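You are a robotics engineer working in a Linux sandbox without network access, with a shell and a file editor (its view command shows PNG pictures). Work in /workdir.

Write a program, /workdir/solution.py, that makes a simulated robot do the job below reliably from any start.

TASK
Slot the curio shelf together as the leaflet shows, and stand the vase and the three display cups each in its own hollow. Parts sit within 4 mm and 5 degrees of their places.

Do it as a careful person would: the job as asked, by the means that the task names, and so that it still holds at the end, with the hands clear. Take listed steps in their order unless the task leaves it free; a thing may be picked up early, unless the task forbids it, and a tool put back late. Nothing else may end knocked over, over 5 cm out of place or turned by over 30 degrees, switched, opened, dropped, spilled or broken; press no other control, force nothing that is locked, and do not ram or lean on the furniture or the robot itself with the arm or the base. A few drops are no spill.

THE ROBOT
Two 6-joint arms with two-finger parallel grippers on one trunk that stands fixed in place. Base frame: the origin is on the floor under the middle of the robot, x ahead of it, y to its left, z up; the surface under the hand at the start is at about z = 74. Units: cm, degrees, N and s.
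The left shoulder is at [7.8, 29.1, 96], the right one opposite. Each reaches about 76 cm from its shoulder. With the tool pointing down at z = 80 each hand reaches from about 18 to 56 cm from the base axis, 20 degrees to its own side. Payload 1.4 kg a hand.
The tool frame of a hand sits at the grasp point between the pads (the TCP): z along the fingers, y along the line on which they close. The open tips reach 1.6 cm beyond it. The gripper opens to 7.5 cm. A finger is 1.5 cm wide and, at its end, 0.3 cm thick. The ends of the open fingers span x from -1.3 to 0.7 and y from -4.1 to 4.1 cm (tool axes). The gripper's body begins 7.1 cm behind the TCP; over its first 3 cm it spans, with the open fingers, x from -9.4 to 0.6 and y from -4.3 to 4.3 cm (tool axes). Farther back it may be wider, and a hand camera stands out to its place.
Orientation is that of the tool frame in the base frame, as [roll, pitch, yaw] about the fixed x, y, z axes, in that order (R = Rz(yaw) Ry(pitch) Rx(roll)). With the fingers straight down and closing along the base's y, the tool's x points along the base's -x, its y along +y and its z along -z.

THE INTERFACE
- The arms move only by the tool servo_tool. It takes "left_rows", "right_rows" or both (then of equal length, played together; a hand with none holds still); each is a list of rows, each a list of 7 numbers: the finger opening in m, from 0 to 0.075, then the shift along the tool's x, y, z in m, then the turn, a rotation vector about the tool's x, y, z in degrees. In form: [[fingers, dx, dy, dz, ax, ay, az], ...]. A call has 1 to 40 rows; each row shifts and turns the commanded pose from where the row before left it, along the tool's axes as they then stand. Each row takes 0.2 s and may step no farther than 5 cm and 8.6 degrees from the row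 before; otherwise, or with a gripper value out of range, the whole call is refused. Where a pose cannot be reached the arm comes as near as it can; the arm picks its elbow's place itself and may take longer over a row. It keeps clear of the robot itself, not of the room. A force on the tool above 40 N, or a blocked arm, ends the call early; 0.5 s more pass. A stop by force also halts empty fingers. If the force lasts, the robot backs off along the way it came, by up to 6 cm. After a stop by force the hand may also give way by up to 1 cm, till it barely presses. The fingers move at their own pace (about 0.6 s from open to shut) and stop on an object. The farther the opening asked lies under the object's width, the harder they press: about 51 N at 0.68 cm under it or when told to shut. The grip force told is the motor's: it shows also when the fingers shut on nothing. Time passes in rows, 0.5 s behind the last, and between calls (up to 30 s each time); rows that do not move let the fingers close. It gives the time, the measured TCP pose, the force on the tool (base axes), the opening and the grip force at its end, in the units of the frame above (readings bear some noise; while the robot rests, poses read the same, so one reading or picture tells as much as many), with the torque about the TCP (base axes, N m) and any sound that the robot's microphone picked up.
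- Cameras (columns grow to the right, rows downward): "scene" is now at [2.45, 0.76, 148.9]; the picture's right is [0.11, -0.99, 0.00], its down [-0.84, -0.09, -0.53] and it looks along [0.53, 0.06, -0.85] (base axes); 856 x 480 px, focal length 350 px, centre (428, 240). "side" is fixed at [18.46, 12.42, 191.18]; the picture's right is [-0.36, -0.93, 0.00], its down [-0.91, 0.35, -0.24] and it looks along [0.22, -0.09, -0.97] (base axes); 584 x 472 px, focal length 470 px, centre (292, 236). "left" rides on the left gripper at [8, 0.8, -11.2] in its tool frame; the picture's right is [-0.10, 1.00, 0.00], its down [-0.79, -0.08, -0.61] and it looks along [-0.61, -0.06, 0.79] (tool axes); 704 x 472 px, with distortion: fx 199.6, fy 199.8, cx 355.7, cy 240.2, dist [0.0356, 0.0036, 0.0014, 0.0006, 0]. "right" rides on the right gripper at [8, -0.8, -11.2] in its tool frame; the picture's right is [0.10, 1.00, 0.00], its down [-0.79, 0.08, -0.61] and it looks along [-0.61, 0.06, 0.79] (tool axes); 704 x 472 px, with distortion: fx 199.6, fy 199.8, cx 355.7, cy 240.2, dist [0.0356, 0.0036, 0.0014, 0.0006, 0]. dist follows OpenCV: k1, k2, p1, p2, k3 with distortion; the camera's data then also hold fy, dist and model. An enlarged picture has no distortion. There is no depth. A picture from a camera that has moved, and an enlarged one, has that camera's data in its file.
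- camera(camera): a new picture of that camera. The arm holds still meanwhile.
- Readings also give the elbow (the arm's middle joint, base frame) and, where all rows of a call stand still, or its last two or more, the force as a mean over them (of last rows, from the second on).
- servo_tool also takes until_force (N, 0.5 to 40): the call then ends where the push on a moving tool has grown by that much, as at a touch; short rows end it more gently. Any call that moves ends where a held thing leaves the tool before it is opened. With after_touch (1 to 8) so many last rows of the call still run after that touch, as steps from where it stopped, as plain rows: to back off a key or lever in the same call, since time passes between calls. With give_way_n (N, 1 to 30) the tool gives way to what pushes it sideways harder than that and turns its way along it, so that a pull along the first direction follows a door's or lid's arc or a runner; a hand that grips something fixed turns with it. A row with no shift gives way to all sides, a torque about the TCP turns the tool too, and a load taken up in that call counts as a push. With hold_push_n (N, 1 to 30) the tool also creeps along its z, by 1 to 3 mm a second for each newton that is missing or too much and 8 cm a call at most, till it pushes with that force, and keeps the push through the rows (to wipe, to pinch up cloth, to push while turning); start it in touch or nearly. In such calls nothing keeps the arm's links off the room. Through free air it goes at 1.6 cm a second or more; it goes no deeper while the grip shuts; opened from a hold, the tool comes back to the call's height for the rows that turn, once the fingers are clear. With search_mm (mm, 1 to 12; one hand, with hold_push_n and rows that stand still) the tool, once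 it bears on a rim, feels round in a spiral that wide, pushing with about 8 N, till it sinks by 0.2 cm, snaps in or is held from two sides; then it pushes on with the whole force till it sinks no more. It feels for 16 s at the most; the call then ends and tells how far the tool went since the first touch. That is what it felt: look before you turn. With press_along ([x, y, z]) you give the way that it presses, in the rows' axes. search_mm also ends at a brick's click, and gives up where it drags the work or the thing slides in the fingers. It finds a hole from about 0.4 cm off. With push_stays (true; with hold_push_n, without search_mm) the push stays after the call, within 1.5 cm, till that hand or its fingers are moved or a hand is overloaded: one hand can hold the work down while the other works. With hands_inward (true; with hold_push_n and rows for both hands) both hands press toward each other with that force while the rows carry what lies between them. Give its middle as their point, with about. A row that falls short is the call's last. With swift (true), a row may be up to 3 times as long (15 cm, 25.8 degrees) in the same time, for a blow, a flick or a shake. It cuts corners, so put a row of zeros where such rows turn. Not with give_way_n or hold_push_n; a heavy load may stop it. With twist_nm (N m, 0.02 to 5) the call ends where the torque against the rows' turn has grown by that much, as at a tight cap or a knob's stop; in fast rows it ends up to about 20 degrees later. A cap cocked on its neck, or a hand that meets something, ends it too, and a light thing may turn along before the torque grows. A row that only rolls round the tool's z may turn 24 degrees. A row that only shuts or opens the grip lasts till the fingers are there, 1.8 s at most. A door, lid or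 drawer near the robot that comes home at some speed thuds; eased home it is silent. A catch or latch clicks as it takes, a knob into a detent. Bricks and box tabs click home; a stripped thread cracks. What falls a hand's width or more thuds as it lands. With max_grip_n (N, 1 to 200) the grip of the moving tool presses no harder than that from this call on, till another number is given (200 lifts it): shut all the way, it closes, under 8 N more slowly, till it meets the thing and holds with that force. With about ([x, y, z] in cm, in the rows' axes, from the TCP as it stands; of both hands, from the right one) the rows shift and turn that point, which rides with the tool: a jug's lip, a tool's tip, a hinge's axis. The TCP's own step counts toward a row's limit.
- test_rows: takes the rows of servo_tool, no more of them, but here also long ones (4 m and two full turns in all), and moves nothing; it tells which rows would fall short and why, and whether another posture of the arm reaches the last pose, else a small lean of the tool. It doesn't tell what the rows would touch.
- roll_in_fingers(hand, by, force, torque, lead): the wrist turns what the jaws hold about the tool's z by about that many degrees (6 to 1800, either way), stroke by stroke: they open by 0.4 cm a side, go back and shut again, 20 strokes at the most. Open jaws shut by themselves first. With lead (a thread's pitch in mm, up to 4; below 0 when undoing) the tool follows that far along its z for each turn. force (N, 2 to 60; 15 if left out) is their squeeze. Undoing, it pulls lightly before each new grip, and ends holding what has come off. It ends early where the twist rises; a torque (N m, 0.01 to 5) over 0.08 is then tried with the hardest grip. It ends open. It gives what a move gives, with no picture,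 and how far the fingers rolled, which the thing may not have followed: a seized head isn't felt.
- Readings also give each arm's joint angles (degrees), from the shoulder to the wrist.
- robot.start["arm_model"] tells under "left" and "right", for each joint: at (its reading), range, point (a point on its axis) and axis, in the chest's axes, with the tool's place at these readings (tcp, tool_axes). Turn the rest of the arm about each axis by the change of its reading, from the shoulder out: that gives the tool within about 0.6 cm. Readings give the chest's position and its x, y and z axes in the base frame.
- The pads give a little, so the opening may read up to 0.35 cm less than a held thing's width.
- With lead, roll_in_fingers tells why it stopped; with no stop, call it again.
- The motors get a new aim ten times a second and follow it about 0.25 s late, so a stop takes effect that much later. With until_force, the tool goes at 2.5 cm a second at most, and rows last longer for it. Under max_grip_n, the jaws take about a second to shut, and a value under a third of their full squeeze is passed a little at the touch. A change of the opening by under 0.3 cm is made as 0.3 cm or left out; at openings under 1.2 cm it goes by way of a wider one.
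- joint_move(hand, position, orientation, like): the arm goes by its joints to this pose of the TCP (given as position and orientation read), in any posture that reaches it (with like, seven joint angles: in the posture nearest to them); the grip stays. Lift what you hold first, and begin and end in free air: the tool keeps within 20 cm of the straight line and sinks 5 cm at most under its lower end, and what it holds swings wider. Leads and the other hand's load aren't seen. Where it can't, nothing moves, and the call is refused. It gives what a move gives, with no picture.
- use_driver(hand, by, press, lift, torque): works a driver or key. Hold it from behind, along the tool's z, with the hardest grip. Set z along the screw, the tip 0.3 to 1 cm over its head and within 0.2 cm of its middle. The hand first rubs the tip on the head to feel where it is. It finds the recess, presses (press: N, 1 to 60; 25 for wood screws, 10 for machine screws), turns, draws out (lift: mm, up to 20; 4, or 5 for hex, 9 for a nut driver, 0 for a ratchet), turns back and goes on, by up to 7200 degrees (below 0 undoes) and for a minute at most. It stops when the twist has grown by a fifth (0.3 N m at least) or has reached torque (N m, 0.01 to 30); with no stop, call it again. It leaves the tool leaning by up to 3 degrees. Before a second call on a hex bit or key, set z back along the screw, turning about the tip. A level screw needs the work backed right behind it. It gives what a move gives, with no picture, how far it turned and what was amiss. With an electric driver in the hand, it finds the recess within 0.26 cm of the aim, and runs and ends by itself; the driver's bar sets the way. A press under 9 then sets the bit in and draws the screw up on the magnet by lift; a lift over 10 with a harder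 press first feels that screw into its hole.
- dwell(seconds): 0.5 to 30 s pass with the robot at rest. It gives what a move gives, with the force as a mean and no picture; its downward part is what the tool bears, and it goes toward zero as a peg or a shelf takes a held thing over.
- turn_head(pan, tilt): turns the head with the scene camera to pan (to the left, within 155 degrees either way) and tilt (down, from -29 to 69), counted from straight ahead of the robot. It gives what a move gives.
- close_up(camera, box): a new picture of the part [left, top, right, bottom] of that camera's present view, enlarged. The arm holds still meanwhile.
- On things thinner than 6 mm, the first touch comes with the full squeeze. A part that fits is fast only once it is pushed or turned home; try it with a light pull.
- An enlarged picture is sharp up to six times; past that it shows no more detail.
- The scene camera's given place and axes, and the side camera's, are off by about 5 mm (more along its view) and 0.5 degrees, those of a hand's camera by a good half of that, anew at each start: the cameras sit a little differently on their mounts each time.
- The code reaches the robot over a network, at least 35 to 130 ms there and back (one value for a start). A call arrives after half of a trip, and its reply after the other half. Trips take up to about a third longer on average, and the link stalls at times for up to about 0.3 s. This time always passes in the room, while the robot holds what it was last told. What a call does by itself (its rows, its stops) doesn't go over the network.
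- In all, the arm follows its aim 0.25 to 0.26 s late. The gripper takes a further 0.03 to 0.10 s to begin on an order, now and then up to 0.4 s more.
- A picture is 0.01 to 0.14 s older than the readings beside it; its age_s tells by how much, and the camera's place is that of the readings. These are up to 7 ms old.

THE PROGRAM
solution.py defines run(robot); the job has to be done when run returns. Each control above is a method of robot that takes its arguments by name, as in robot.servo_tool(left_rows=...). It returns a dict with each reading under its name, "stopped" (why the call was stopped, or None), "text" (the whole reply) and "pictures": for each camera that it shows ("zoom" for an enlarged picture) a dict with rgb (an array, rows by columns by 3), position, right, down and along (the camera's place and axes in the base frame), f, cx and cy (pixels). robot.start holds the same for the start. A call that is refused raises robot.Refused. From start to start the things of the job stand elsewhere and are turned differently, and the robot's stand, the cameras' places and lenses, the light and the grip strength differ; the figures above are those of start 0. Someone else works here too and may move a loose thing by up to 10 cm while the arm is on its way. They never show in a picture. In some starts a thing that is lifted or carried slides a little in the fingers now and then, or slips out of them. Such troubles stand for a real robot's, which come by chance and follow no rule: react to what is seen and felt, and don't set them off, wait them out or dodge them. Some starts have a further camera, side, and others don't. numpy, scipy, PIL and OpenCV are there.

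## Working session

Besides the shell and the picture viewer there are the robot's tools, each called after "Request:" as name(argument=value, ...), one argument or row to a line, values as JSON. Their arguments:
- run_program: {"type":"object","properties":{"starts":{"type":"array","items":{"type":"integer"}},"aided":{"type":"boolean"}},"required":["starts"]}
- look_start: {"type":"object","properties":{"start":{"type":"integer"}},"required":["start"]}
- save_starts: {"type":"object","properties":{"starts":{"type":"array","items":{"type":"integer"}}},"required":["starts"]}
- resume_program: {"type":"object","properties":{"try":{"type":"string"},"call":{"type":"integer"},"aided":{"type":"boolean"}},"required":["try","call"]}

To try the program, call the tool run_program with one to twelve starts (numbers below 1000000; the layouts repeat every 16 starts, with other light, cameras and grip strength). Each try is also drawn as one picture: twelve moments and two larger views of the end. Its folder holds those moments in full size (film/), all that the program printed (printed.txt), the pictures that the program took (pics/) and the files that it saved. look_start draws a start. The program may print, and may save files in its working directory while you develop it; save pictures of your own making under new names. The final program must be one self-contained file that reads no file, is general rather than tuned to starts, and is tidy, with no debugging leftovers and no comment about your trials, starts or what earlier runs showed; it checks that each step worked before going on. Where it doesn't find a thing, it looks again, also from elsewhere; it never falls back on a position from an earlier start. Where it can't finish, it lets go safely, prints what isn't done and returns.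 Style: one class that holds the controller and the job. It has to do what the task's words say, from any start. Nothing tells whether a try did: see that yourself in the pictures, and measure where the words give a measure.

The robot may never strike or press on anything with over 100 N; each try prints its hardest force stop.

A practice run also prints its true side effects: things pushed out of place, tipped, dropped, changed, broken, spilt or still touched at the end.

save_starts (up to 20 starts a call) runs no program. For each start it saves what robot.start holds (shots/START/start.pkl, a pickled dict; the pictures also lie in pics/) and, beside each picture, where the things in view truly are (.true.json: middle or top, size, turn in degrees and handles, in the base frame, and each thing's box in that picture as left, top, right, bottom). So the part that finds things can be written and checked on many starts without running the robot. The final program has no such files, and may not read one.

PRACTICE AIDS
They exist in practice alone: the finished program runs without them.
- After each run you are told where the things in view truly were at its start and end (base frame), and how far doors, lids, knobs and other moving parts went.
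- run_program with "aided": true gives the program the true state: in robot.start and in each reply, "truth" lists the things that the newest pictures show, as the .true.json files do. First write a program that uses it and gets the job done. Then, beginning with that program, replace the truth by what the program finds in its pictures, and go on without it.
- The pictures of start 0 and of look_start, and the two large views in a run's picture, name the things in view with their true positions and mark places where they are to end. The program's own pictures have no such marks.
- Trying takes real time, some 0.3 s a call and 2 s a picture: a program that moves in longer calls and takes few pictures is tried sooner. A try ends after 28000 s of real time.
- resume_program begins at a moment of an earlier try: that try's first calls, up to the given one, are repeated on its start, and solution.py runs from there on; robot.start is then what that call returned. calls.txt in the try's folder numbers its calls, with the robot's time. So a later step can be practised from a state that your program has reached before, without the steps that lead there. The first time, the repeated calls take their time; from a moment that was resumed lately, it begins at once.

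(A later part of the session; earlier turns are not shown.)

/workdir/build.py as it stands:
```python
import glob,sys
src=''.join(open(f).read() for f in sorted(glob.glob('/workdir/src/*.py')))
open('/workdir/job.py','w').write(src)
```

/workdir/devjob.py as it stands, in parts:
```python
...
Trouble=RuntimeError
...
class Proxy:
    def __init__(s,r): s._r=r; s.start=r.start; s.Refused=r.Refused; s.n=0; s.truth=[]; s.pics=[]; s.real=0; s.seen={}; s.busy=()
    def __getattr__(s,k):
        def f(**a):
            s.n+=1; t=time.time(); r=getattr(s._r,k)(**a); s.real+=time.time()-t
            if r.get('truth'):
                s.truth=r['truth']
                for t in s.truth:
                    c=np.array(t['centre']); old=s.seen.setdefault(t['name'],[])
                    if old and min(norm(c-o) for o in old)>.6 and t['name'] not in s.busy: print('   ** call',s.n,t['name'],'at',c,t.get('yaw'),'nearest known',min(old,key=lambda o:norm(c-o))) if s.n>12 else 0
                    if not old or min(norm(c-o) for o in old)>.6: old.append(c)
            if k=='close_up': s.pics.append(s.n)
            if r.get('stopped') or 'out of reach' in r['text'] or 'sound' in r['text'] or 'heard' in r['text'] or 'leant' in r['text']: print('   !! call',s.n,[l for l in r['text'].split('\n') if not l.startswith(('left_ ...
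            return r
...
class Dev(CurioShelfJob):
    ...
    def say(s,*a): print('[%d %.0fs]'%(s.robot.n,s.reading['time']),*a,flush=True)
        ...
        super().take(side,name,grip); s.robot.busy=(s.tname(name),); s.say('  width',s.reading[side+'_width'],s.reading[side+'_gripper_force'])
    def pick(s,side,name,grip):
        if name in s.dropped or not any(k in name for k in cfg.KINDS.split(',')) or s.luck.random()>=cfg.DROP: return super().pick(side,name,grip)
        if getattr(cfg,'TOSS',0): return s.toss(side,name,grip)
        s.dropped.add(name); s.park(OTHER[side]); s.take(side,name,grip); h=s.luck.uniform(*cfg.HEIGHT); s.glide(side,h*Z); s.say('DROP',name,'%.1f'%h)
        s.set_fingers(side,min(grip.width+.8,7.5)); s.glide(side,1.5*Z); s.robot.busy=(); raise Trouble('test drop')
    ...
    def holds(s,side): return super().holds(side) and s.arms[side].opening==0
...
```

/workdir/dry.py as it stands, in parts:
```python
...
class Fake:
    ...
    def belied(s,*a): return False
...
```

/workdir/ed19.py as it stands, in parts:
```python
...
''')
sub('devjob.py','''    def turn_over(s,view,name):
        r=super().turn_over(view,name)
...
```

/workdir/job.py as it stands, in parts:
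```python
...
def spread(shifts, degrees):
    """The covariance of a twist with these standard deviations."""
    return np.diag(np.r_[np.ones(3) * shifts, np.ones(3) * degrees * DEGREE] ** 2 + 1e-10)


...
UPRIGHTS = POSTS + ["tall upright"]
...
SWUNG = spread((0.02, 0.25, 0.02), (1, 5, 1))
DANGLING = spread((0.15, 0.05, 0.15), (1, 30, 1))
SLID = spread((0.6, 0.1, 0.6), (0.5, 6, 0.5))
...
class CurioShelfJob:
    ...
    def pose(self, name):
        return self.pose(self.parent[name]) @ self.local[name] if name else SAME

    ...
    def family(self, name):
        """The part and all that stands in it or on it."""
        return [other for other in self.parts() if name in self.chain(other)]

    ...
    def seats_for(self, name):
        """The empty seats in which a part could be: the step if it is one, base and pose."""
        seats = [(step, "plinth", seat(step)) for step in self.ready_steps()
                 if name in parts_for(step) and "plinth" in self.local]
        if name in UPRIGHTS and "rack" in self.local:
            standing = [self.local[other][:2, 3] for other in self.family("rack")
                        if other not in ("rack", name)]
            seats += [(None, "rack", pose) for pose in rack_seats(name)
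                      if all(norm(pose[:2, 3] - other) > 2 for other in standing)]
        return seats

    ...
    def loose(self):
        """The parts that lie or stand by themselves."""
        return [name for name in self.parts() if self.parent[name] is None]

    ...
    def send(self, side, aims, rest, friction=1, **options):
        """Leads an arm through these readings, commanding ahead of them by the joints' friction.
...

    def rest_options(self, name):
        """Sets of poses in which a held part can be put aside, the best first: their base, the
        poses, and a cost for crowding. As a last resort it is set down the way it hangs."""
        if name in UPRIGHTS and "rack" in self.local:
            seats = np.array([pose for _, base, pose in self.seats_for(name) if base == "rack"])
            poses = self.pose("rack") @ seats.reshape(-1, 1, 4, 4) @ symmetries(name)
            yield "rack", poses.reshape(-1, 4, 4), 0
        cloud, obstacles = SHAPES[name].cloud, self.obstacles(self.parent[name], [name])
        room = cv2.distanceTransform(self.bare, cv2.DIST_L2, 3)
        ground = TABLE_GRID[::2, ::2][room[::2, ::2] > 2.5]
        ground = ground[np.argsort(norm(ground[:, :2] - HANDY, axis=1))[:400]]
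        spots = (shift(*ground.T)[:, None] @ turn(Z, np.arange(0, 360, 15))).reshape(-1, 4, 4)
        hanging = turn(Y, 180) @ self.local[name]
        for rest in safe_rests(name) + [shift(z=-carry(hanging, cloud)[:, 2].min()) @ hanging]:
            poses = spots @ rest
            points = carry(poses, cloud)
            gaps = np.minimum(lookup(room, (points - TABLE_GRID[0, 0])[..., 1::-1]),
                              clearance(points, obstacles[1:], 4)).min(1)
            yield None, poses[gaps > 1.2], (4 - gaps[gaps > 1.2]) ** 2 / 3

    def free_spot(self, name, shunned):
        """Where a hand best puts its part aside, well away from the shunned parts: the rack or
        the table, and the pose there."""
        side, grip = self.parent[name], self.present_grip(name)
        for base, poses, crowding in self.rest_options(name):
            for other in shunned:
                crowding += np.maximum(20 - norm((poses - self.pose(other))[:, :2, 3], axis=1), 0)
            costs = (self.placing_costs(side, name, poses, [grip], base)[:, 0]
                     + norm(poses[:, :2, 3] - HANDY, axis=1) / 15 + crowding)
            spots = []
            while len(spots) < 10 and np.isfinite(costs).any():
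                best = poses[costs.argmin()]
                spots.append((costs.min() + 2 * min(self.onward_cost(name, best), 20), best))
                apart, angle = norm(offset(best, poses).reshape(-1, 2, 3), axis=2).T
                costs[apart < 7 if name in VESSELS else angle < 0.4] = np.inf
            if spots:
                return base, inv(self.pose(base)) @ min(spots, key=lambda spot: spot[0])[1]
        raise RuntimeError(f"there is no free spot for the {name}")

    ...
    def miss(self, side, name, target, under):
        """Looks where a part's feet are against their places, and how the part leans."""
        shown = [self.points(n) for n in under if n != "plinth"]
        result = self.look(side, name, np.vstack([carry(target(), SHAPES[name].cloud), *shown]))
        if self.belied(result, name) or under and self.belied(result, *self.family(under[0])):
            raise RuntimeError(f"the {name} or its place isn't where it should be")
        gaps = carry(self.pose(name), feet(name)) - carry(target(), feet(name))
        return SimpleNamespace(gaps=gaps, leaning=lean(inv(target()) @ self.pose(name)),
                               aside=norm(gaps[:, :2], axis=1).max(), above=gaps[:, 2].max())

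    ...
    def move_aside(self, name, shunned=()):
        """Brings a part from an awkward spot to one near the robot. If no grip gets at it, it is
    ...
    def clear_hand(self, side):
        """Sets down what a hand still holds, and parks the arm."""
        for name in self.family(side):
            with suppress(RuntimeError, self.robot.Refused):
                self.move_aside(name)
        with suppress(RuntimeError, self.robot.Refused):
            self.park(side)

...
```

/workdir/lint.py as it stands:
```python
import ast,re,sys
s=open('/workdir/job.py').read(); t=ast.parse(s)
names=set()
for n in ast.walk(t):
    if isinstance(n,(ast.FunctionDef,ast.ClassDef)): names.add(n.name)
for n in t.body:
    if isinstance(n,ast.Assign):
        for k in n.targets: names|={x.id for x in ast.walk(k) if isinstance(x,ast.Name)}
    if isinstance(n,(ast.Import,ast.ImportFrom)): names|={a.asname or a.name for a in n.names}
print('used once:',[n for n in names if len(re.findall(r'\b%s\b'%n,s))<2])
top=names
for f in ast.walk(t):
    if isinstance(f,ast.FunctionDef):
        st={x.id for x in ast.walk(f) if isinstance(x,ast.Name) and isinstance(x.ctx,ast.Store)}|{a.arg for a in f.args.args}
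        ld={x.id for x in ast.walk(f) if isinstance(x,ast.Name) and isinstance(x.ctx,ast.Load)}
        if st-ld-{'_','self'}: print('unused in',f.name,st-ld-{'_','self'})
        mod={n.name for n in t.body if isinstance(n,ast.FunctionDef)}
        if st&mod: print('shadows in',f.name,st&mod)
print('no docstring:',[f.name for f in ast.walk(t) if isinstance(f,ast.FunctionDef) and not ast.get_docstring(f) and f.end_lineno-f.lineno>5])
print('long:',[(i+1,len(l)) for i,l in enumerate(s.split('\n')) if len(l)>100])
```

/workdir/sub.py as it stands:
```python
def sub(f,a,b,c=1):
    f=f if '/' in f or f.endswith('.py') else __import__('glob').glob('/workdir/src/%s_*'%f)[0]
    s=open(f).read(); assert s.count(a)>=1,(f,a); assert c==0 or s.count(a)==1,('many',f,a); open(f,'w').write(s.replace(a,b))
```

```bash
cd /workdir; cat > ed20.py <<'E'
from sub import sub
sub('e','DANGLING = spread((0.15, 0.05, 0.15), (1, 30, 1))','DANGLING = spread((0.2, 0.05, 0.2), (4, 30, 4))')
sub('h','''        """Looks where a part's feet are against their places, and how the part leans."""
''','''        """Looks where a part's feet are against their places, and how the part leans. One that
        only goes on the table needn't be seen as long as it is felt."""
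''')
sub('h','''        if self.belied(result, name) or under and self.belied(result, *self.family(under[0])):
''','''        gone = self.belied(result, name) and (under or not self.holds(side))
        if gone or under and self.belied(result, *self.family(under[0])):
''')
sub('g','def rest_options(self, name):','def rest_options(self, name, shunned):')
sub('g','''        if name in UPRIGHTS and "rack" in self.local:
            seats = np.array''','''        if name in UPRIGHTS and "rack" in self.local and "rack" not in shunned:
            seats = np.array''')
sub('g','in self.rest_options(name):','in self.rest_options(name, shunned):')
sub('h','''        """Sets down what a hand still holds, and parks the arm."""
        for name in self.family(side):
            with suppress(RuntimeError, self.robot.Refused):
                self.move_aside(name)
''','''        """Sets down what a hand still holds, away from all else, and parks the arm."""
        for name in self.family(side):
            with suppress(RuntimeError, self.robot.Refused):
                self.move_aside(name, self.loose())
''')
# harness: slips in mid-move
sub('devjob.py','''            s.n+=1; t=time.time(); r=getattr''','''            if k=='servo_tool' and s.open_from:
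                for key in a:
                    if key.endswith('_rows'):
                        for row in a[key][s.open_from[0]:]: row[0]=s.open_from[1]/100
            s.n+=1; t=time.time(); r=getattr''')
sub('devjob.py','s.busy=()\n    def __getattr__','s.busy=(); s.open_from=None\n    def __getattr__')
sub('devjob.py','''    def pick(s,side,name,grip):
''','''    def send(s,side,aims,rest,*a,**k):
        held=s.family(side); P=getattr(cfg,'SLIP',{})
        if held and s.arms[side].opening==0 and len(aims)>14 and not a and not k and held[0] not in s.dropped and s.luck.random()<sum(p for kind,p in P.items() if kind in held[0]):
            name=held[0]; s.dropped.add(name); r=int(s.luck.integers(2,8)); w=min(s.arms[side].grip.width+1.5,7.5); s.robot.open_from=(r,w)
            super().send(side,aims[:r+4],2); s.robot.open_from=None; s.arms[side].opening=w; s.robot.busy=(); s.say('TOSS',name,s.pose(name)[:3,3],'row',r); raise Trouble('test drop')
        return super().send(side,aims,rest,*a,**k)
    def pick(s,side,name,grip):
''')
E
python ed20.py; python build.py; python lint.py; cat > cfg.py <<'E'
DROP=0.0; KINDS=''; STEPS_MAX=8; HEIGHT=(1.5,3.3); SLIP={'vase':1,'upright':.15,'board':.3,'cup':.3}
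E
OMP_NUM_THREADS=1 python dry.py -v 1 4 9 11 12 14 | sed 's/cpu [0-9]*s//' | diff - base_dry.txt | head -20; cat dev_solution.py; cmp dev_solution.py solution.py
```

```text
used once: ['__init__']
no docstring: ['__init__', 'cost']
long: []
import sys,contextlib; sys.path.insert(0,'/workdir')
import devjob
def run(robot):
    with open('log.txt','w') as f, contextlib.redirect_stdout(f): devjob.run(robot)
    print(''.join(open('log.txt').readlines()[-4:]))
```

Request:
run_program(
  starts=[144,145,146,147,148,149,150,151,153,155,157,158],
  aided=true,
)

```text
start 144: the program ran to its end; ended at 727 s after 378 calls; force stops 0; side effects: none; picture: runs/036_start144/film.png
truly, at the start (base frame, cm): shelf plinth middle [55.1, 16.6, 75.3], turned -93.0 degrees; short upright middle [44.3, -11.9, 79.0], turned -84.0 degrees; short upright middle [44.9, -17.8, 79.0], turned -84.0 degrees; short upright middle [45.5, -23.8, 79.0], turned -84.0 degrees; short upright middle [53.9, -10.9, 79.0], turned -84.0 degrees; short upright middle [54.5, -16.9, 79.0], turned -84.0 degrees; tall upright middle [55.1, -22.8, 82.6], turned -84.0 degrees; medium shelf board middle [31.5, 29.3, 74.6], turned -85.0 degrees; display cup middle [50.7, 42.1, 75.5], turned 132.0 degrees; long shelf board middle [41.9, 14.9, 74.6], turned -97.0 degrees; display cup middle [66.2, 53.4, 75.5], turned 97.0 degrees; short shelf board middle [32.9, -7.0, 74.6], turned -66.0 degrees; display cup middle [40.0, 46.5, 75.5], turned 42.0 degrees; bud vase middle [64.1, 42.1, 78.8], turned 5.0 degrees; notched bearer middle [46.5, -47.2, 75.0], turned 0.0 degrees; drip pan middle [46.5, -36.5, 75.1], turned 0.0 degrees
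truly, at the end (base frame, cm): shelf plinth middle [55.1, 16.6, 75.3], turned -93.0 degrees; short upright middle [55.7, 30.0, 79.6], turned -93.0 degrees; short upright middle [55.3, 22.0, 86.8], turned -92.0 degrees; short upright middle [45.5, -23.7, 79.0], turned -84.0 degrees; short upright middle [55.0, 16.0, 79.6], turned -93.0 degrees; short upright middle [54.3, -16.7, 79.0], turned -84.0 degrees; tall upright middle [63.2, -32.5, 74.6], turned 2.0 degrees; medium shelf board middle [55.3, 23.0, 83.2], turned -93.0 degrees; display cup middle [55.5, 26.2, 85.0], turned 102.0 degrees; long shelf board middle [41.9, 14.9, 74.6], turned -97.0 degrees; display cup middle [66.2, 53.4, 75.5], turned 97.0 degrees; short shelf board middle [32.9, -7.0, 74.6], turned -66.0 degrees; display cup middle [40.0, 46.5, 75.5], turned 42.0 degrees; bud vase middle [69.9, 43.9, 76.5], turned -66.0 degrees
Setback: the vase is out of reach.
[378 722s] SURVEY 3s missing [] built 5 strays {'tall upright': ([63.6, -32.7, 74.6], -0.01, [([63.2, -32.5, 74.6], 90)]), 'vase': ([69.8, 43.7, 76.7], 0.04, [([69.9, 43.9, 76.5], 88)])} off {}
Not in place: tall upright, vase, long board, yellow cup, short upright, short upright, short board, red cup
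[378 722s] END real 1140s

start 145: the program ran to its end; ended at 1109 s after 515 calls; force stops 0; side effects: none; picture: runs/036_start145/film.png
truly, at the start (base frame, cm): shelf plinth middle [56.6, 3.7, 75.3], turned -99.0 degrees; short upright middle [35.7, -18.7, 79.0], turned -91.0 degrees; short upright middle [35.6, -24.7, 79.0], turned -91.0 degrees; short upright middle [35.6, -30.7, 79.0], turned -91.0 degrees; short upright middle [45.3, -18.8, 79.0], turned -91.0 degrees; short upright middle [45.2, -24.8, 79.0], turned -91.0 degrees; tall upright middle [45.2, -30.8, 82.6], turned -91.0 degrees; medium shelf board middle [31.1, 14.6, 74.6], turned -93.0 degrees; display cup middle [31.3, 37.8, 75.5], turned 71.0 degrees; long shelf board middle [40.7, 6.9, 74.6], turned -92.0 degrees; display cup middle [41.1, 35.1, 75.5], turned 78.0 degrees; short shelf board middle [32.5, -6.6, 74.6], turned -89.0 degrees; display cup middle [59.4, 34.4, 75.5], turned -121.0 degrees; bud vase middle [49.6, 30.0, 78.8], turned 106.0 degrees; slotted block middle [40.4, -24.8, 75.0], turned -91.0 degrees; drip pan middle [46.5, -46.5, 75.1], turned 0.0 degrees
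truly, at the end (base frame, cm): shelf plinth middle [56.6, 3.7, 75.3], turned -99.0 degrees; short upright middle [35.6, -18.5, 79.0], turned -89.0 degrees; short upright middle [35.6, -24.5, 79.0], turned -89.0 degrees; short upright middle [57.4, 9.1, 86.8], turned -99.0 degrees; short upright middle [58.7, 17.0, 79.6], turned -99.0 degrees; short upright middle [56.5, 3.2, 79.6], turned -99.0 degrees; tall upright middle [54.4, -9.6, 83.2], turned -99.0 degrees; medium shelf board middle [57.6, 10.1, 83.2], turned -99.0 degrees; display cup middle [58.1, 13.3, 85.0], turned -29.0 degrees; long shelf board middle [55.9, -0.3, 90.4], turned -99.0 degrees; display cup middle [41.1, 35.1, 75.5], turned 78.0 degrees; short shelf board middle [32.5, -6.6, 74.6], turned -89.0 degrees; display cup middle [59.4, 34.4, 75.5], turned -121.0 degrees; bud vase middle [55.4, -3.2, 81.0], turned 27.0 degrees
Setback: test drop.
[515 1109s] SURVEY 5s missing [] built 8 strays {} off {}
Not in place: yellow cup, short upright, short upright, short board, red cup
[515 1109s] END real 1515s

start 146: the program ran to its end; ended at 906 s after 437 calls; force stops 0; side effects: none; picture: runs/036_start146/film.png
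truly, at the start (base frame, cm): shelf plinth middle [56.1, 6.8, 75.3], turned -81.0 degrees; short upright middle [41.9, -15.8, 79.0], turned -91.0 degrees; short upright middle [41.8, -21.8, 79.0], turned -91.0 degrees; short upright middle [41.6, -27.8, 79.0], turned -91.0 degrees; short upright middle [51.5, -16.0, 79.0], turned -91.0 degrees; short upright middle [51.4, -22.0, 79.0], turned -91.0 degrees; tall upright middle [51.2, -28.0, 82.6], turned -91.0 degrees; medium shelf board middle [29.2, 16.7, 74.6], turned -89.0 degrees; display cup middle [36.3, 38.1, 75.5], turned -69.0 degrees; long shelf board middle [41.6, 12.4, 74.6], turned -85.0 degrees; display cup middle [69.0, 32.7, 75.5], turned 167.0 degrees; short shelf board middle [31.2, -10.5, 74.6], turned -102.0 degrees; display cup middle [65.3, 43.3, 75.5], turned -31.0 degrees; bud vase middle [46.7, 33.2, 78.8], turned 48.0 degrees; drip pan middle [46.5, -41.5, 75.1], turned 0.0 degrees; notched bearer middle [46.5, -52.2, 75.0], turned 0.0 degrees
truly, at the end (base frame, cm): shelf plinth middle [56.1, 6.8, 75.3], turned -81.0 degrees; short upright middle [54.0, 20.2, 79.6], turned -82.0 degrees; short upright middle [55.2, 12.3, 86.8], turned -81.0 degrees; short upright middle [41.6, -27.7, 79.0], turned -91.0 degrees; short upright middle [56.1, 6.4, 79.6], turned -82.0 degrees; short upright middle [51.3, -22.0, 79.0], turned -91.0 degrees; tall upright middle [58.1, -6.5, 83.2], turned -81.0 degrees; medium shelf board middle [55.1, 13.3, 83.2], turned -81.0 degrees; display cup middle [54.5, 16.6, 85.0], turned -53.0 degrees; long shelf board middle [56.6, 2.9, 90.4], turned -81.0 degrees; display cup middle [69.0, 32.7, 75.5], turned 167.0 degrees; short shelf board middle [31.2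, -10.5, 74.6], turned -102.0 degrees; display cup middle [65.3, 43.3, 75.5], turned -31.0 degrees; bud vase middle [57.1, 0.1, 81.0], turned -139.0 degrees
[431 895s]   placed real 1313s robot 909s
[437 906s] SURVEY 2s missing [] built 8 strays {} off {}
Not in place: yellow cup, short upright, short upright, short board, red cup
[437 906s] END real 1324s

start 147: the program ran to its end; ended at 1128 s after 543 calls; force stops 0; side effects: none; picture: runs/036_start147/film.png
truly, at the start (base frame, cm): shelf plinth middle [52.2, 2.6, 75.3], turned -88.0 degrees; short upright middle [41.3, -19.8, 79.0], turned -100.0 degrees; short upright middle [40.3, -25.7, 79.0], turned -100.0 degrees; short upright middle [39.3, -31.6, 79.0], turned -100.0 degrees; short upright middle [50.8, -21.4, 79.0], turned -100.0 degrees; short upright middle [49.8, -27.3, 79.0], turned -100.0 degrees; tall upright middle [48.8, -33.2, 82.6], turned -100.0 degrees; medium shelf board middle [25.7, 19.0, 74.6], turned -98.0 degrees; display cup middle [53.7, 26.5, 75.5], turned -76.0 degrees; long shelf board middle [36.3, 5.8, 74.6], turned -100.0 degrees; display cup middle [50.9, 42.6, 75.5], turned 112.0 degrees; short shelf board middle [24.9, -7.8, 74.6], turned -96.0 degrees; display cup middle [30.4, 34.4, 75.5], turned 47.0 degrees; bud vase middle [70.8, 38.8, 78.8], turned 83.0 degrees; slotted block middle [45.0, -26.5, 75.0], turned -100.0 degrees; leaflet middle [69.7, 10.2, 87.3], turned -90.0 degrees
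truly, at the end (base frame, cm): shelf plinth middle [52.2, 2.6, 75.3], turned -88.0 degrees; short upright middle [51.7, 16.1, 79.6], turned -88.0 degrees; short upright middle [26.6, 8.4, 74.6], turned -137.0 degrees; short upright middle [39.3, -31.7, 79.0], turned -99.0 degrees; short upright middle [52.2, 2.1, 79.6], turned -88.0 degrees; short upright middle [51.9, 8.1, 86.8], turned -88.0 degrees; tall upright middle [52.7, -10.9, 83.2], turned -88.0 degrees; medium shelf board middle [51.9, 9.1, 83.2], turned -88.0 degrees; display cup middle [51.8, 12.4, 85.0], turned 33.0 degrees; long shelf board middle [52.3, -1.4, 90.4], turned -88.0 degrees; display cup middle [50.9, 42.6, 75.5], turned 112.0 degrees; short shelf board middle [24.9, -7.8, 74.6], turned -96.0 degrees; display cup middle [30.4, 34.4, 75.5], turned 47.0 degrees; bud vase middle [75.4, 40.8, 76.5], turned 105.0 degrees
Setback: the vase is out of reach.
[543 1123s] SURVEY 1s missing [] built 7 strays {'vase': ([76.2, 40.2, 76.9], 0.03, [([75.4, 40.8, 76.5], 88)])} off {}
Not in place: vase, yellow cup, short upright, short upright, short board, red cup
[543 1123s] END real 1528s

start 148: the program ran to its end; ended at 2030 s after 979 calls; force stops 0; side effects: none; picture: runs/036_start148/film.png
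truly, at the start (base frame, cm): shelf plinth middle [60.1, 18.4, 75.3], turned 92.0 degrees; short upright middle [43.8, -10.4, 79.0], turned -83.0 degrees; short upright middle [44.5, -16.4, 79.0], turned -83.0 degrees; short upright middle [45.1, -22.3, 79.0], turned -83.0 degrees; short upright middle [53.3, -9.3, 79.0], turned -83.0 degrees; short upright middle [54.0, -15.3, 79.0], turned -83.0 degrees; tall upright middle [54.7, -21.3, 82.6], turned -83.0 degrees; medium shelf board middle [38.5, 28.9, 74.6], turned -91.0 degrees; display cup middle [35.3, 46.6, 75.5], turned 167.0 degrees; long shelf board middle [48.0, 20.8, 74.6], turned -97.0 degrees; display cup middle [53.2, 51.9, 75.5], turned 99.0 degrees; short shelf board middle [42.3, 1.6, 74.6], turned 166.0 degrees; display cup middle [51.5, 43.9, 75.5], turned 75.0 degrees; bud vase middle [81.2, 45.4, 78.8], turned 18.0 degrees; notched bearer middle [51.5, -47.2, 75.0], turned 0.0 degrees; drip pan middle [51.5, -36.5, 75.1], turned 0.0 degrees
truly, at the end (base frame, cm): shelf plinth middle [60.1, 18.4, 75.3], turned 92.0 degrees; short upright middle [60.7, 4.9, 79.6], turned -87.0 degrees; short upright middle [44.4, -16.3, 79.0], turned -83.0 degrees; short upright middle [60.3, 12.9, 86.8], turned -88.0 degrees; short upright middle [60.1, 18.9, 79.6], turned -88.0 degrees; short upright middle [53.9, -15.2, 79.0], turned -83.0 degrees; tall upright middle [59.5, 31.9, 83.2], turned -87.0 degrees; medium shelf board middle [60.4, 11.9, 83.2], turned 92.0 degrees; display cup middle [60.6, 8.6, 85.0], turned 62.0 degrees; long shelf board middle [59.9, 22.4, 90.4], turned 92.0 degrees; display cup middle [53.2, 51.9, 75.5], turned 99.0 degrees; short shelf board middle [42.3, 1.6,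 74.6], turned 166.0 degrees; display cup middle [51.5, 43.9, 75.5], turned 75.0 degrees; bud vase middle [66.5, 46.1, 76.5], turned 74.0 degrees
Setback: the vase is out of reach.
[979 2026s] SURVEY 1s missing [] built 7 strays {'vase': ([67.0, 46.1, 76.9], 0.02, [([66.5, 46.1, 76.5], 88)])} off {}
Not in place: vase, yellow cup, short upright, short upright, short board, red cup
[979 2026s] END real 2555s

start 149: the program ran to its end; ended at 1582 s after 719 calls; force stops 0; side effects: none; picture: runs/036_start149/film.png
truly, at the start (base frame, cm): shelf plinth middle [56.0, 5.5, 75.3], turned -72.0 degrees; short upright middle [44.0, -17.4, 79.0], turned -107.0 degrees; short upright middle [42.3, -23.2, 79.0], turned -107.0 degrees; short upright middle [40.5, -28.9, 79.0], turned -107.0 degrees; short upright middle [53.2, -20.2, 79.0], turned -107.0 degrees; short upright middle [51.5, -25.9, 79.0], turned -107.0 degrees; tall upright middle [49.7, -31.7, 82.6], turned -107.0 degrees; medium shelf board middle [37.0, 27.0, 74.6], turned 106.0 degrees; display cup middle [63.6, 29.2, 75.5], turned -159.0 degrees; long shelf board middle [40.9, 3.5, 74.6], turned -89.0 degrees; display cup middle [49.0, 29.9, 75.5], turned 29.0 degrees; short shelf board middle [32.1, -2.3, 74.6], turned -91.0 degrees; display cup middle [55.6, 41.0, 75.5], turned -172.0 degrees; bud vase middle [33.5, 41.7, 78.8], turned 50.0 degrees; drip pan middle [46.5, -46.5, 75.1], turned 0.0 degrees; notched bearer middle [46.5, -57.2, 75.0], turned 0.0 degrees
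truly, at the end (base frame, cm): shelf plinth middle [56.0, 5.5, 75.3], turned -72.0 degrees; short upright middle [51.7, 18.3, 79.6], turned -71.0 degrees; short upright middle [54.2, 10.8, 86.8], turned -72.0 degrees; short upright middle [40.5, -28.6, 79.0], turned -108.0 degrees; short upright middle [56.2, 5.0, 79.6], turned -71.0 degrees; short upright middle [51.4, -25.8, 79.0], turned -108.0 degrees; tall upright middle [60.3, -7.3, 83.2], turned -71.0 degrees; medium shelf board middle [53.9, 11.7, 83.2], turned -72.0 degrees; display cup middle [52.8, 14.9, 85.0], turned 175.0 degrees; long shelf board middle [57.2, 1.8, 90.4], turned -71.0 degrees; display cup middle [49.0, 29.9, 75.5], turned 29.0 degrees; short shelf board middle [32.1, -2.3, 74.6], turned -91.0 degrees; display cup middle [56.0, 41.0, 75.5], turned -175.0 degrees; bud vase middle [58.3, -1.2, 81.0], turned -62.0 degrees
[713 1569s]   placed real 2043s robot 1391s
[719 1581s] SURVEY 1s missing [] built 8 strays {} off {}
Not in place: yellow cup, short upright, short upright, short board, red cup
[719 1581s] END real 2051s

start 150: the program ran to its end; ended at 3138 s after 1566 calls; force stops 0; side effects: none; picture: runs/036_start150/film.png
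truly, at the start (base frame, cm): shelf plinth middle [56.4, 7.8, 75.3], turned -82.0 degrees; short upright middle [44.9, -17.8, 79.0], turned -85.0 degrees; short upright middle [45.4, -23.8, 79.0], turned -85.0 degrees; short upright middle [46.0, -29.8, 79.0], turned -85.0 degrees; short upright middle [54.4, -16.9, 79.0], turned -85.0 degrees; short upright middle [55.0, -22.9, 79.0], turned -85.0 degrees; tall upright middle [55.5, -28.9, 82.6], turned -85.0 degrees; medium shelf board middle [30.0, 24.4, 74.6], turned -86.0 degrees; display cup middle [39.2, 29.3, 75.5], turned 60.0 degrees; long shelf board middle [42.1, 4.8, 74.6], turned -87.0 degrees; display cup middle [43.6, 45.2, 75.5], turned -166.0 degrees; short shelf board middle [30.8, -1.2, 74.6], turned -99.0 degrees; display cup middle [64.6, 38.1, 75.5], turned 144.0 degrees; bud vase middle [72.2, 31.1, 78.8], turned 90.0 degrees; notched bearer middle [46.5, -52.2, 75.0], turned 0.0 degrees; drip pan middle [46.5, -41.5, 75.1], turned 0.0 degrees
truly, at the end (base frame, cm): shelf plinth middle [56.1, 9.2, 75.3], turned -83.0 degrees; short upright middle [31.0, -17.4, 76.9], turned 149.0 degrees; short upright middle [45.2, -23.4, 79.0], turned -86.0 degrees; short upright middle [45.7, -29.4, 79.0], turned -86.0 degrees; short upright middle [56.2, 8.7, 79.6], turned -83.0 degrees; short upright middle [54.8, -22.7, 79.0], turned -86.0 degrees; tall upright middle [57.8, -4.2, 83.2], turned -83.0 degrees; medium shelf board middle [54.5, 19.4, 77.2], turned -59.0 degrees; display cup middle [39.2, 29.3, 75.5], turned 60.0 degrees; long shelf board middle [42.1, 5.0, 74.6], turned -87.0 degrees; display cup middle [43.6, 45.2, 75.5], turned -166.0 degrees; short shelf board middle [30.8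, -1.2, 74.6], turned -99.0 degrees; display cup middle [64.6, 38.1, 75.5], turned 144.0 degrees; bud vase middle [56.8, 2.4, 81.0], turned 63.0 degrees
[1561 3130s]   placed real 4586s robot 3683s
[1566 3138s] SURVEY 1s missing [] built 3 strays {'medium board': ([54.8, 19.3, 77.2], 1.0, [([54.5, 19.4, 77.2], 0)])} off {}
Not in place: short upright, medium board, blue cup, short upright, long board, yellow cup, short upright, short upright, short board, red cup
[1566 3138s] END real 4595s

start 151: the program ran to its end; ended at 913 s after 444 calls; force stops 0; side effects: none; picture: runs/036_start151/film.png
truly, at the start (base frame, cm): shelf plinth middle [56.7, -2.1, 75.3], turned -77.0 degrees; short upright middle [43.5, -26.5, 79.0], turned -98.0 degrees; short upright middle [42.7, -32.4, 79.0], turned -98.0 degrees; short upright middle [41.9, -38.3, 79.0], turned -98.0 degrees; short upright middle [53.0, -27.7, 79.0], turned -98.0 degrees; short upright middle [52.2, -33.7, 79.0], turned -98.0 degrees; tall upright middle [51.4, -39.6, 82.6], turned -98.0 degrees; medium shelf board middle [30.8, 9.2, 74.6], turned -93.0 degrees; display cup middle [38.8, 23.6, 75.5], turned -150.0 degrees; long shelf board middle [40.0, 3.7, 74.6], turned -87.0 degrees; display cup middle [32.8, 33.2, 75.5], turned -109.0 degrees; short shelf board middle [29.0, -13.8, 74.6], turned 91.0 degrees; display cup middle [61.1, 27.8, 75.5], turned 41.0 degrees; bud vase middle [48.0, 24.6, 78.8], turned 24.0 degrees; slotted block middle [47.5, -33.0, 75.0], turned -98.0 degrees; drip pan middle [46.5, -51.5, 75.1], turned 0.0 degrees
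truly, at the end (base frame, cm): shelf plinth middle [56.7, -2.1, 75.3], turned -77.0 degrees; short upright middle [53.6, 11.0, 79.6], turned -77.0 degrees; short upright middle [42.7, -32.4, 79.0], turned -98.0 degrees; short upright middle [41.9, -38.3, 79.0], turned -98.0 degrees; short upright middle [56.8, -2.6, 79.6], turned -77.0 degrees; short upright middle [55.4, 3.2, 86.8], turned -77.0 degrees; tall upright middle [59.8, -15.3, 83.2], turned -77.0 degrees; medium shelf board middle [55.2, 4.2, 83.2], turned -77.0 degrees; display cup middle [54.5, 7.4, 85.0], turned 158.0 degrees; long shelf board middle [57.6, -6.0, 90.4], turned -77.0 degrees; display cup middle [32.8, 33.2, 75.5], turned -109.0 degrees; short shelf board middle [29.0, -13.8, 74.6], turned 91.0 degrees; display cup middle [61.2, 28.2, 75.5], turned 44.0 degrees; bud vase middle [61.4, 17.2, 76.5], turned 90.0 degrees
Setback: the left hand doesn't get to the vase.
[444 913s] SURVEY 2s missing [] built 7 strays {'vase': ([61.0, 17.6, 76.7], 0.03, [([61.4, 17.2, 76.5], 88)])} off {}
Not in place: vase, yellow cup, short upright, short upright, short board, red cup
[444 913s] END real 1314s

start 153: the program ran to its end; ended at 1000 s after 465 calls; force stops 0; side effects: none; picture: runs/036_start153/film.png
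truly, at the start (base frame, cm): shelf plinth middle [62.6, 2.3, 75.3], turned -87.0 degrees; short upright middle [38.5, -26.4, 79.0], turned -93.0 degrees; short upright middle [38.1, -32.4, 79.0], turned -93.0 degrees; short upright middle [37.8, -38.4, 79.0], turned -93.0 degrees; short upright middle [48.0, -26.9, 79.0], turned -93.0 degrees; short upright middle [47.7, -32.9, 79.0], turned -93.0 degrees; tall upright middle [47.4, -38.9, 82.6], turned -93.0 degrees; medium shelf board middle [39.6, 10.1, 74.6], turned -90.0 degrees; display cup middle [61.1, 29.0, 75.5], turned -64.0 degrees; long shelf board middle [49.5, -2.4, 74.6], turned -78.0 degrees; display cup middle [69.0, 23.7, 75.5], turned 85.0 degrees; short shelf board middle [37.2, -12.1, 74.6], turned -79.0 degrees; display cup middle [72.2, 32.2, 75.5], turned 121.0 degrees; bud vase middle [45.6, 31.3, 78.8], turned -1.0 degrees; slotted block middle [42.9, -32.7, 75.0], turned -93.0 degrees; drip pan middle [51.5, -51.5, 75.1], turned 0.0 degrees
truly, at the end (base frame, cm): shelf plinth middle [62.6, 2.3, 75.3], turned -87.0 degrees; short upright middle [61.9, 15.8, 79.6], turned -87.0 degrees; short upright middle [62.3, 7.8, 86.8], turned -87.0 degrees; short upright middle [37.9, -38.4, 79.0], turned -93.0 degrees; short upright middle [62.7, 1.8, 79.6], turned -87.0 degrees; short upright middle [47.7, -32.9, 79.0], turned -93.0 degrees; tall upright middle [63.3, -11.2, 83.2], turned -87.0 degrees; medium shelf board middle [62.3, 8.8, 83.2], turned -87.0 degrees; display cup middle [62.2, 12.1, 85.0], turned -112.0 degrees; long shelf board middle [62.8, -1.7, 90.4], turned -87.0 degrees; display cup middle [69.0, 23.7, 75.5], turned 85.0 degrees; short shelf board middle [37.2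, -12.1, 74.6], turned -79.0 degrees; display cup middle [72.2, 32.2, 75.5], turned 121.0 degrees; bud vase middle [62.9, -4.6, 81.0], turned -64.0 degrees
[459 988s]   placed real 1450s robot 1002s
[465 1000s] SURVEY 2s missing [] built 8 strays {} off {}
Not in place: yellow cup, short upright, short upright, short board, red cup
[465 1000s] END real 1460s

start 155: the program ran to its end; ended at 847 s after 426 calls; force stops 0; side effects: none; picture: runs/036_start155/film.png
truly, at the start (base frame, cm): shelf plinth middle [53.0, 14.0, 75.3], turned -90.0 degrees; short upright middle [53.1, -11.1, 79.0], turned -94.0 degrees; short upright middle [52.6, -17.1, 79.0], turned -94.0 degrees; short upright middle [52.2, -23.1, 79.0], turned -94.0 degrees; short upright middle [62.7, -11.9, 79.0], turned -94.0 degrees; short upright middle [62.2, -17.8, 79.0], turned -94.0 degrees; tall upright middle [61.8, -23.8, 82.6], turned -94.0 degrees; medium shelf board middle [33.0, 17.1, 74.6], turned -101.0 degrees; display cup middle [42.2, 24.3, 75.5], turned -83.0 degrees; long shelf board middle [64.0, 12.0, 74.6], turned 90.0 degrees; display cup middle [35.7, 51.8, 75.5], turned -35.0 degrees; short shelf board middle [32.8, -5.3, 74.6], turned -76.0 degrees; display cup middle [48.4, 39.4, 75.5], turned 125.0 degrees; bud vase middle [62.4, 43.3, 78.8], turned 124.0 degrees; notched bearer middle [46.5, -47.2, 75.0], turned 0.0 degrees; drip pan middle [46.5, -36.5, 75.1], turned 0.0 degrees
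truly, at the end (base frame, cm): shelf plinth middle [53.0, 14.0, 75.3], turned -90.0 degrees; short upright middle [53.0, 27.5, 79.6], turned -90.0 degrees; short upright middle [53.0, 13.5, 79.6], turned -90.0 degrees; short upright middle [52.1, -22.8, 79.0], turned -94.0 degrees; short upright middle [52.9, 19.6, 86.8], turned -90.0 degrees; short upright middle [62.1, -17.6, 79.0], turned -95.0 degrees; tall upright middle [53.0, 0.5, 83.2], turned -91.0 degrees; medium shelf board middle [53.0, 20.6, 83.2], turned -90.0 degrees; display cup middle [52.9, 23.9, 85.0], turned -78.0 degrees; long shelf board middle [53.0, 10.1, 90.4], turned -90.0 degrees; display cup middle [35.7, 51.8, 75.5], turned -35.0 degrees; short shelf board middle [32.8, -5.3, 74.6], turned -76.0 degrees; display cup middle [48.4, 39.4, 75.5], turned 125.0 degrees; bud vase middle [71.9, 43.3, 76.5], turned 98.0 degrees
Setback: the vase is out of reach.
[426 843s] SURVEY 2s missing [] built 7 strays {'vase': ([71.0, 43.7, 76.8], 0.04, [([71.9, 43.3, 76.5], 88)])} off {}
Not in place: vase, yellow cup, short upright, short upright, short board, red cup
[426 843s] END real 1281s

start 157: the program ran to its end; ended at 666 s after 336 calls; force stops 0; side effects: none; picture: runs/036_start157/film.png
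truly, at the start (base frame, cm): shelf plinth middle [59.8, 11.2, 75.3], turned -91.0 degrees; short upright middle [42.1, -12.1, 79.0], turned -84.0 degrees; short upright middle [42.7, -18.1, 79.0], turned -84.0 degrees; short upright middle [43.4, -24.0, 79.0], turned -84.0 degrees; short upright middle [51.6, -11.1, 79.0], turned -84.0 degrees; short upright middle [52.3, -17.1, 79.0], turned -84.0 degrees; tall upright middle [52.9, -23.0, 82.6], turned -84.0 degrees; medium shelf board middle [35.8, 25.6, 74.6], turned -94.0 degrees; display cup middle [49.8, 28.2, 75.5], turned -87.0 degrees; long shelf board middle [47.1, 11.4, 74.6], turned -94.0 degrees; display cup middle [63.9, 47.4, 75.5], turned 11.0 degrees; short shelf board middle [37.3, 6.6, 74.6], turned -100.0 degrees; display cup middle [62.9, 36.6, 75.5], turned -169.0 degrees; bud vase middle [48.1, 48.1, 78.8], turned -41.0 degrees; notched bearer middle [51.5, -47.2, 75.0], turned 0.0 degrees; notched bearer middle [51.5, -51.5, 75.0], turned 0.0 degrees
truly, at the end (base frame, cm): shelf plinth middle [59.8, 11.2, 75.3], turned -91.0 degrees; short upright middle [59.8, 29.7, 76.3], turned 89.0 degrees; short upright middle [42.7, -18.1, 79.0], turned -84.0 degrees; short upright middle [43.4, -24.0, 79.0], turned -84.0 degrees; short upright middle [59.8, 11.1, 79.6], turned -91.0 degrees; short upright middle [52.2, -17.0, 79.0], turned -84.0 degrees; tall upright middle [59.6, -2.2, 83.2], turned -91.0 degrees; medium shelf board middle [59.8, 18.3, 81.8], turned -91.0 degrees; display cup middle [49.8, 28.2, 75.5], turned -87.0 degrees; long shelf board middle [47.1, 11.4, 74.6], turned -94.0 degrees; display cup middle [63.9, 47.4, 75.5], turned 11.0 degrees; short shelf board middle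 [37.3, 6.6, 74.6], turned -100.0 degrees; display cup middle [62.9, 36.6, 75.5], turned -169.0 degrees; bud vase middle [59.8, 4.1, 81.0], turned -126.0 degrees
Setback: the short upright 5 is out of reach.
[336 664s] SURVEY 2s missing [] built 3 strays {'medium board': ([60.4, 19.2, 81.8], 0.98, [([59.8, 18.3, 81.8], 12)]), 'short upright 5': ([60.2, 30.6, 76.3], -0.43, [([59.8, 29.7, 76.3], 116)])} off {}
Not in place: short upright, medium board, blue cup, short upright, long board, yellow cup, short upright, short upright, short board, red cup
[336 664s] END real 1027s

start 158: the program ran to its end; ended at 1033 s after 488 calls; force stops 0; side effects: none; picture: runs/036_start158/film.png
truly, at the start (base frame, cm): shelf plinth middle [50.2, 11.7, 75.3], turned 104.0 degrees; short upright middle [47.8, -10.8, 79.0], turned -96.0 degrees; short upright middle [47.2, -16.8, 79.0], turned -96.0 degrees; short upright middle [46.6, -22.7, 79.0], turned -96.0 degrees; short upright middle [57.3, -11.7, 79.0], turned -96.0 degrees; short upright middle [56.7, -17.7, 79.0], turned -96.0 degrees; tall upright middle [56.2, -23.7, 82.6], turned -96.0 degrees; medium shelf board middle [26.0, 24.9, 74.6], turned -89.0 degrees; display cup middle [25.9, 54.2, 75.5], turned -167.0 degrees; long shelf board middle [48.5, 38.5, 74.6], turned -162.0 degrees; display cup middle [40.3, 50.7, 75.5], turned 106.0 degrees; short shelf board middle [32.7, -1.0, 74.6], turned 57.0 degrees; display cup middle [56.3, 52.3, 75.5], turned 93.0 degrees; bud vase middle [31.0, 40.8, 78.8], turned 22.0 degrees; drip pan middle [41.5, -36.5, 75.1], turned 0.0 degrees; notched bearer middle [41.5, -47.2, 75.0], turned 0.0 degrees
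truly, at the end (base frame, cm): shelf plinth middle [50.2, 11.7, 75.3], turned 104.0 degrees; short upright middle [53.5, -1.4, 79.6], turned -76.0 degrees; short upright middle [51.5, 6.3, 86.8], turned -76.0 degrees; short upright middle [46.6, -22.7, 79.0], turned -96.0 degrees; short upright middle [50.1, 12.1, 79.6], turned -76.0 degrees; short upright middle [56.7, -17.7, 79.0], turned -96.0 degrees; tall upright middle [46.9, 24.8, 83.2], turned -76.0 degrees; medium shelf board middle [51.8, 5.3, 83.2], turned 104.0 degrees; display cup middle [52.7, 2.1, 85.0], turned 78.0 degrees; long shelf board middle [49.2, 15.6, 90.4], turned 104.0 degrees; display cup middle [39.6, 55.4, 75.5], turned 131.0 degrees; short shelf board middle [32.7, -1.0, 74.6], turned 57.0 degrees; display cup middle [56.3, 52.3, 75.5], turned 93.0 degrees; bud vase middle [48.5, 18.5, 81.0], turned 168.0 degrees
[482 1022s]   placed real 1439s robot 1018s
[488 1033s] SURVEY 1s missing [] built 8 strays {'yellow cup': ([39.3, 55.7, 76.3], -0.68, [([39.6, 55.4, 75.5], 0)])} off {'yellow cup': [-0.5, -0.3, 0.8]}
Not in place: yellow cup, short upright, short upright, short board, red cup
[488 1033s] END real 1449s
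```

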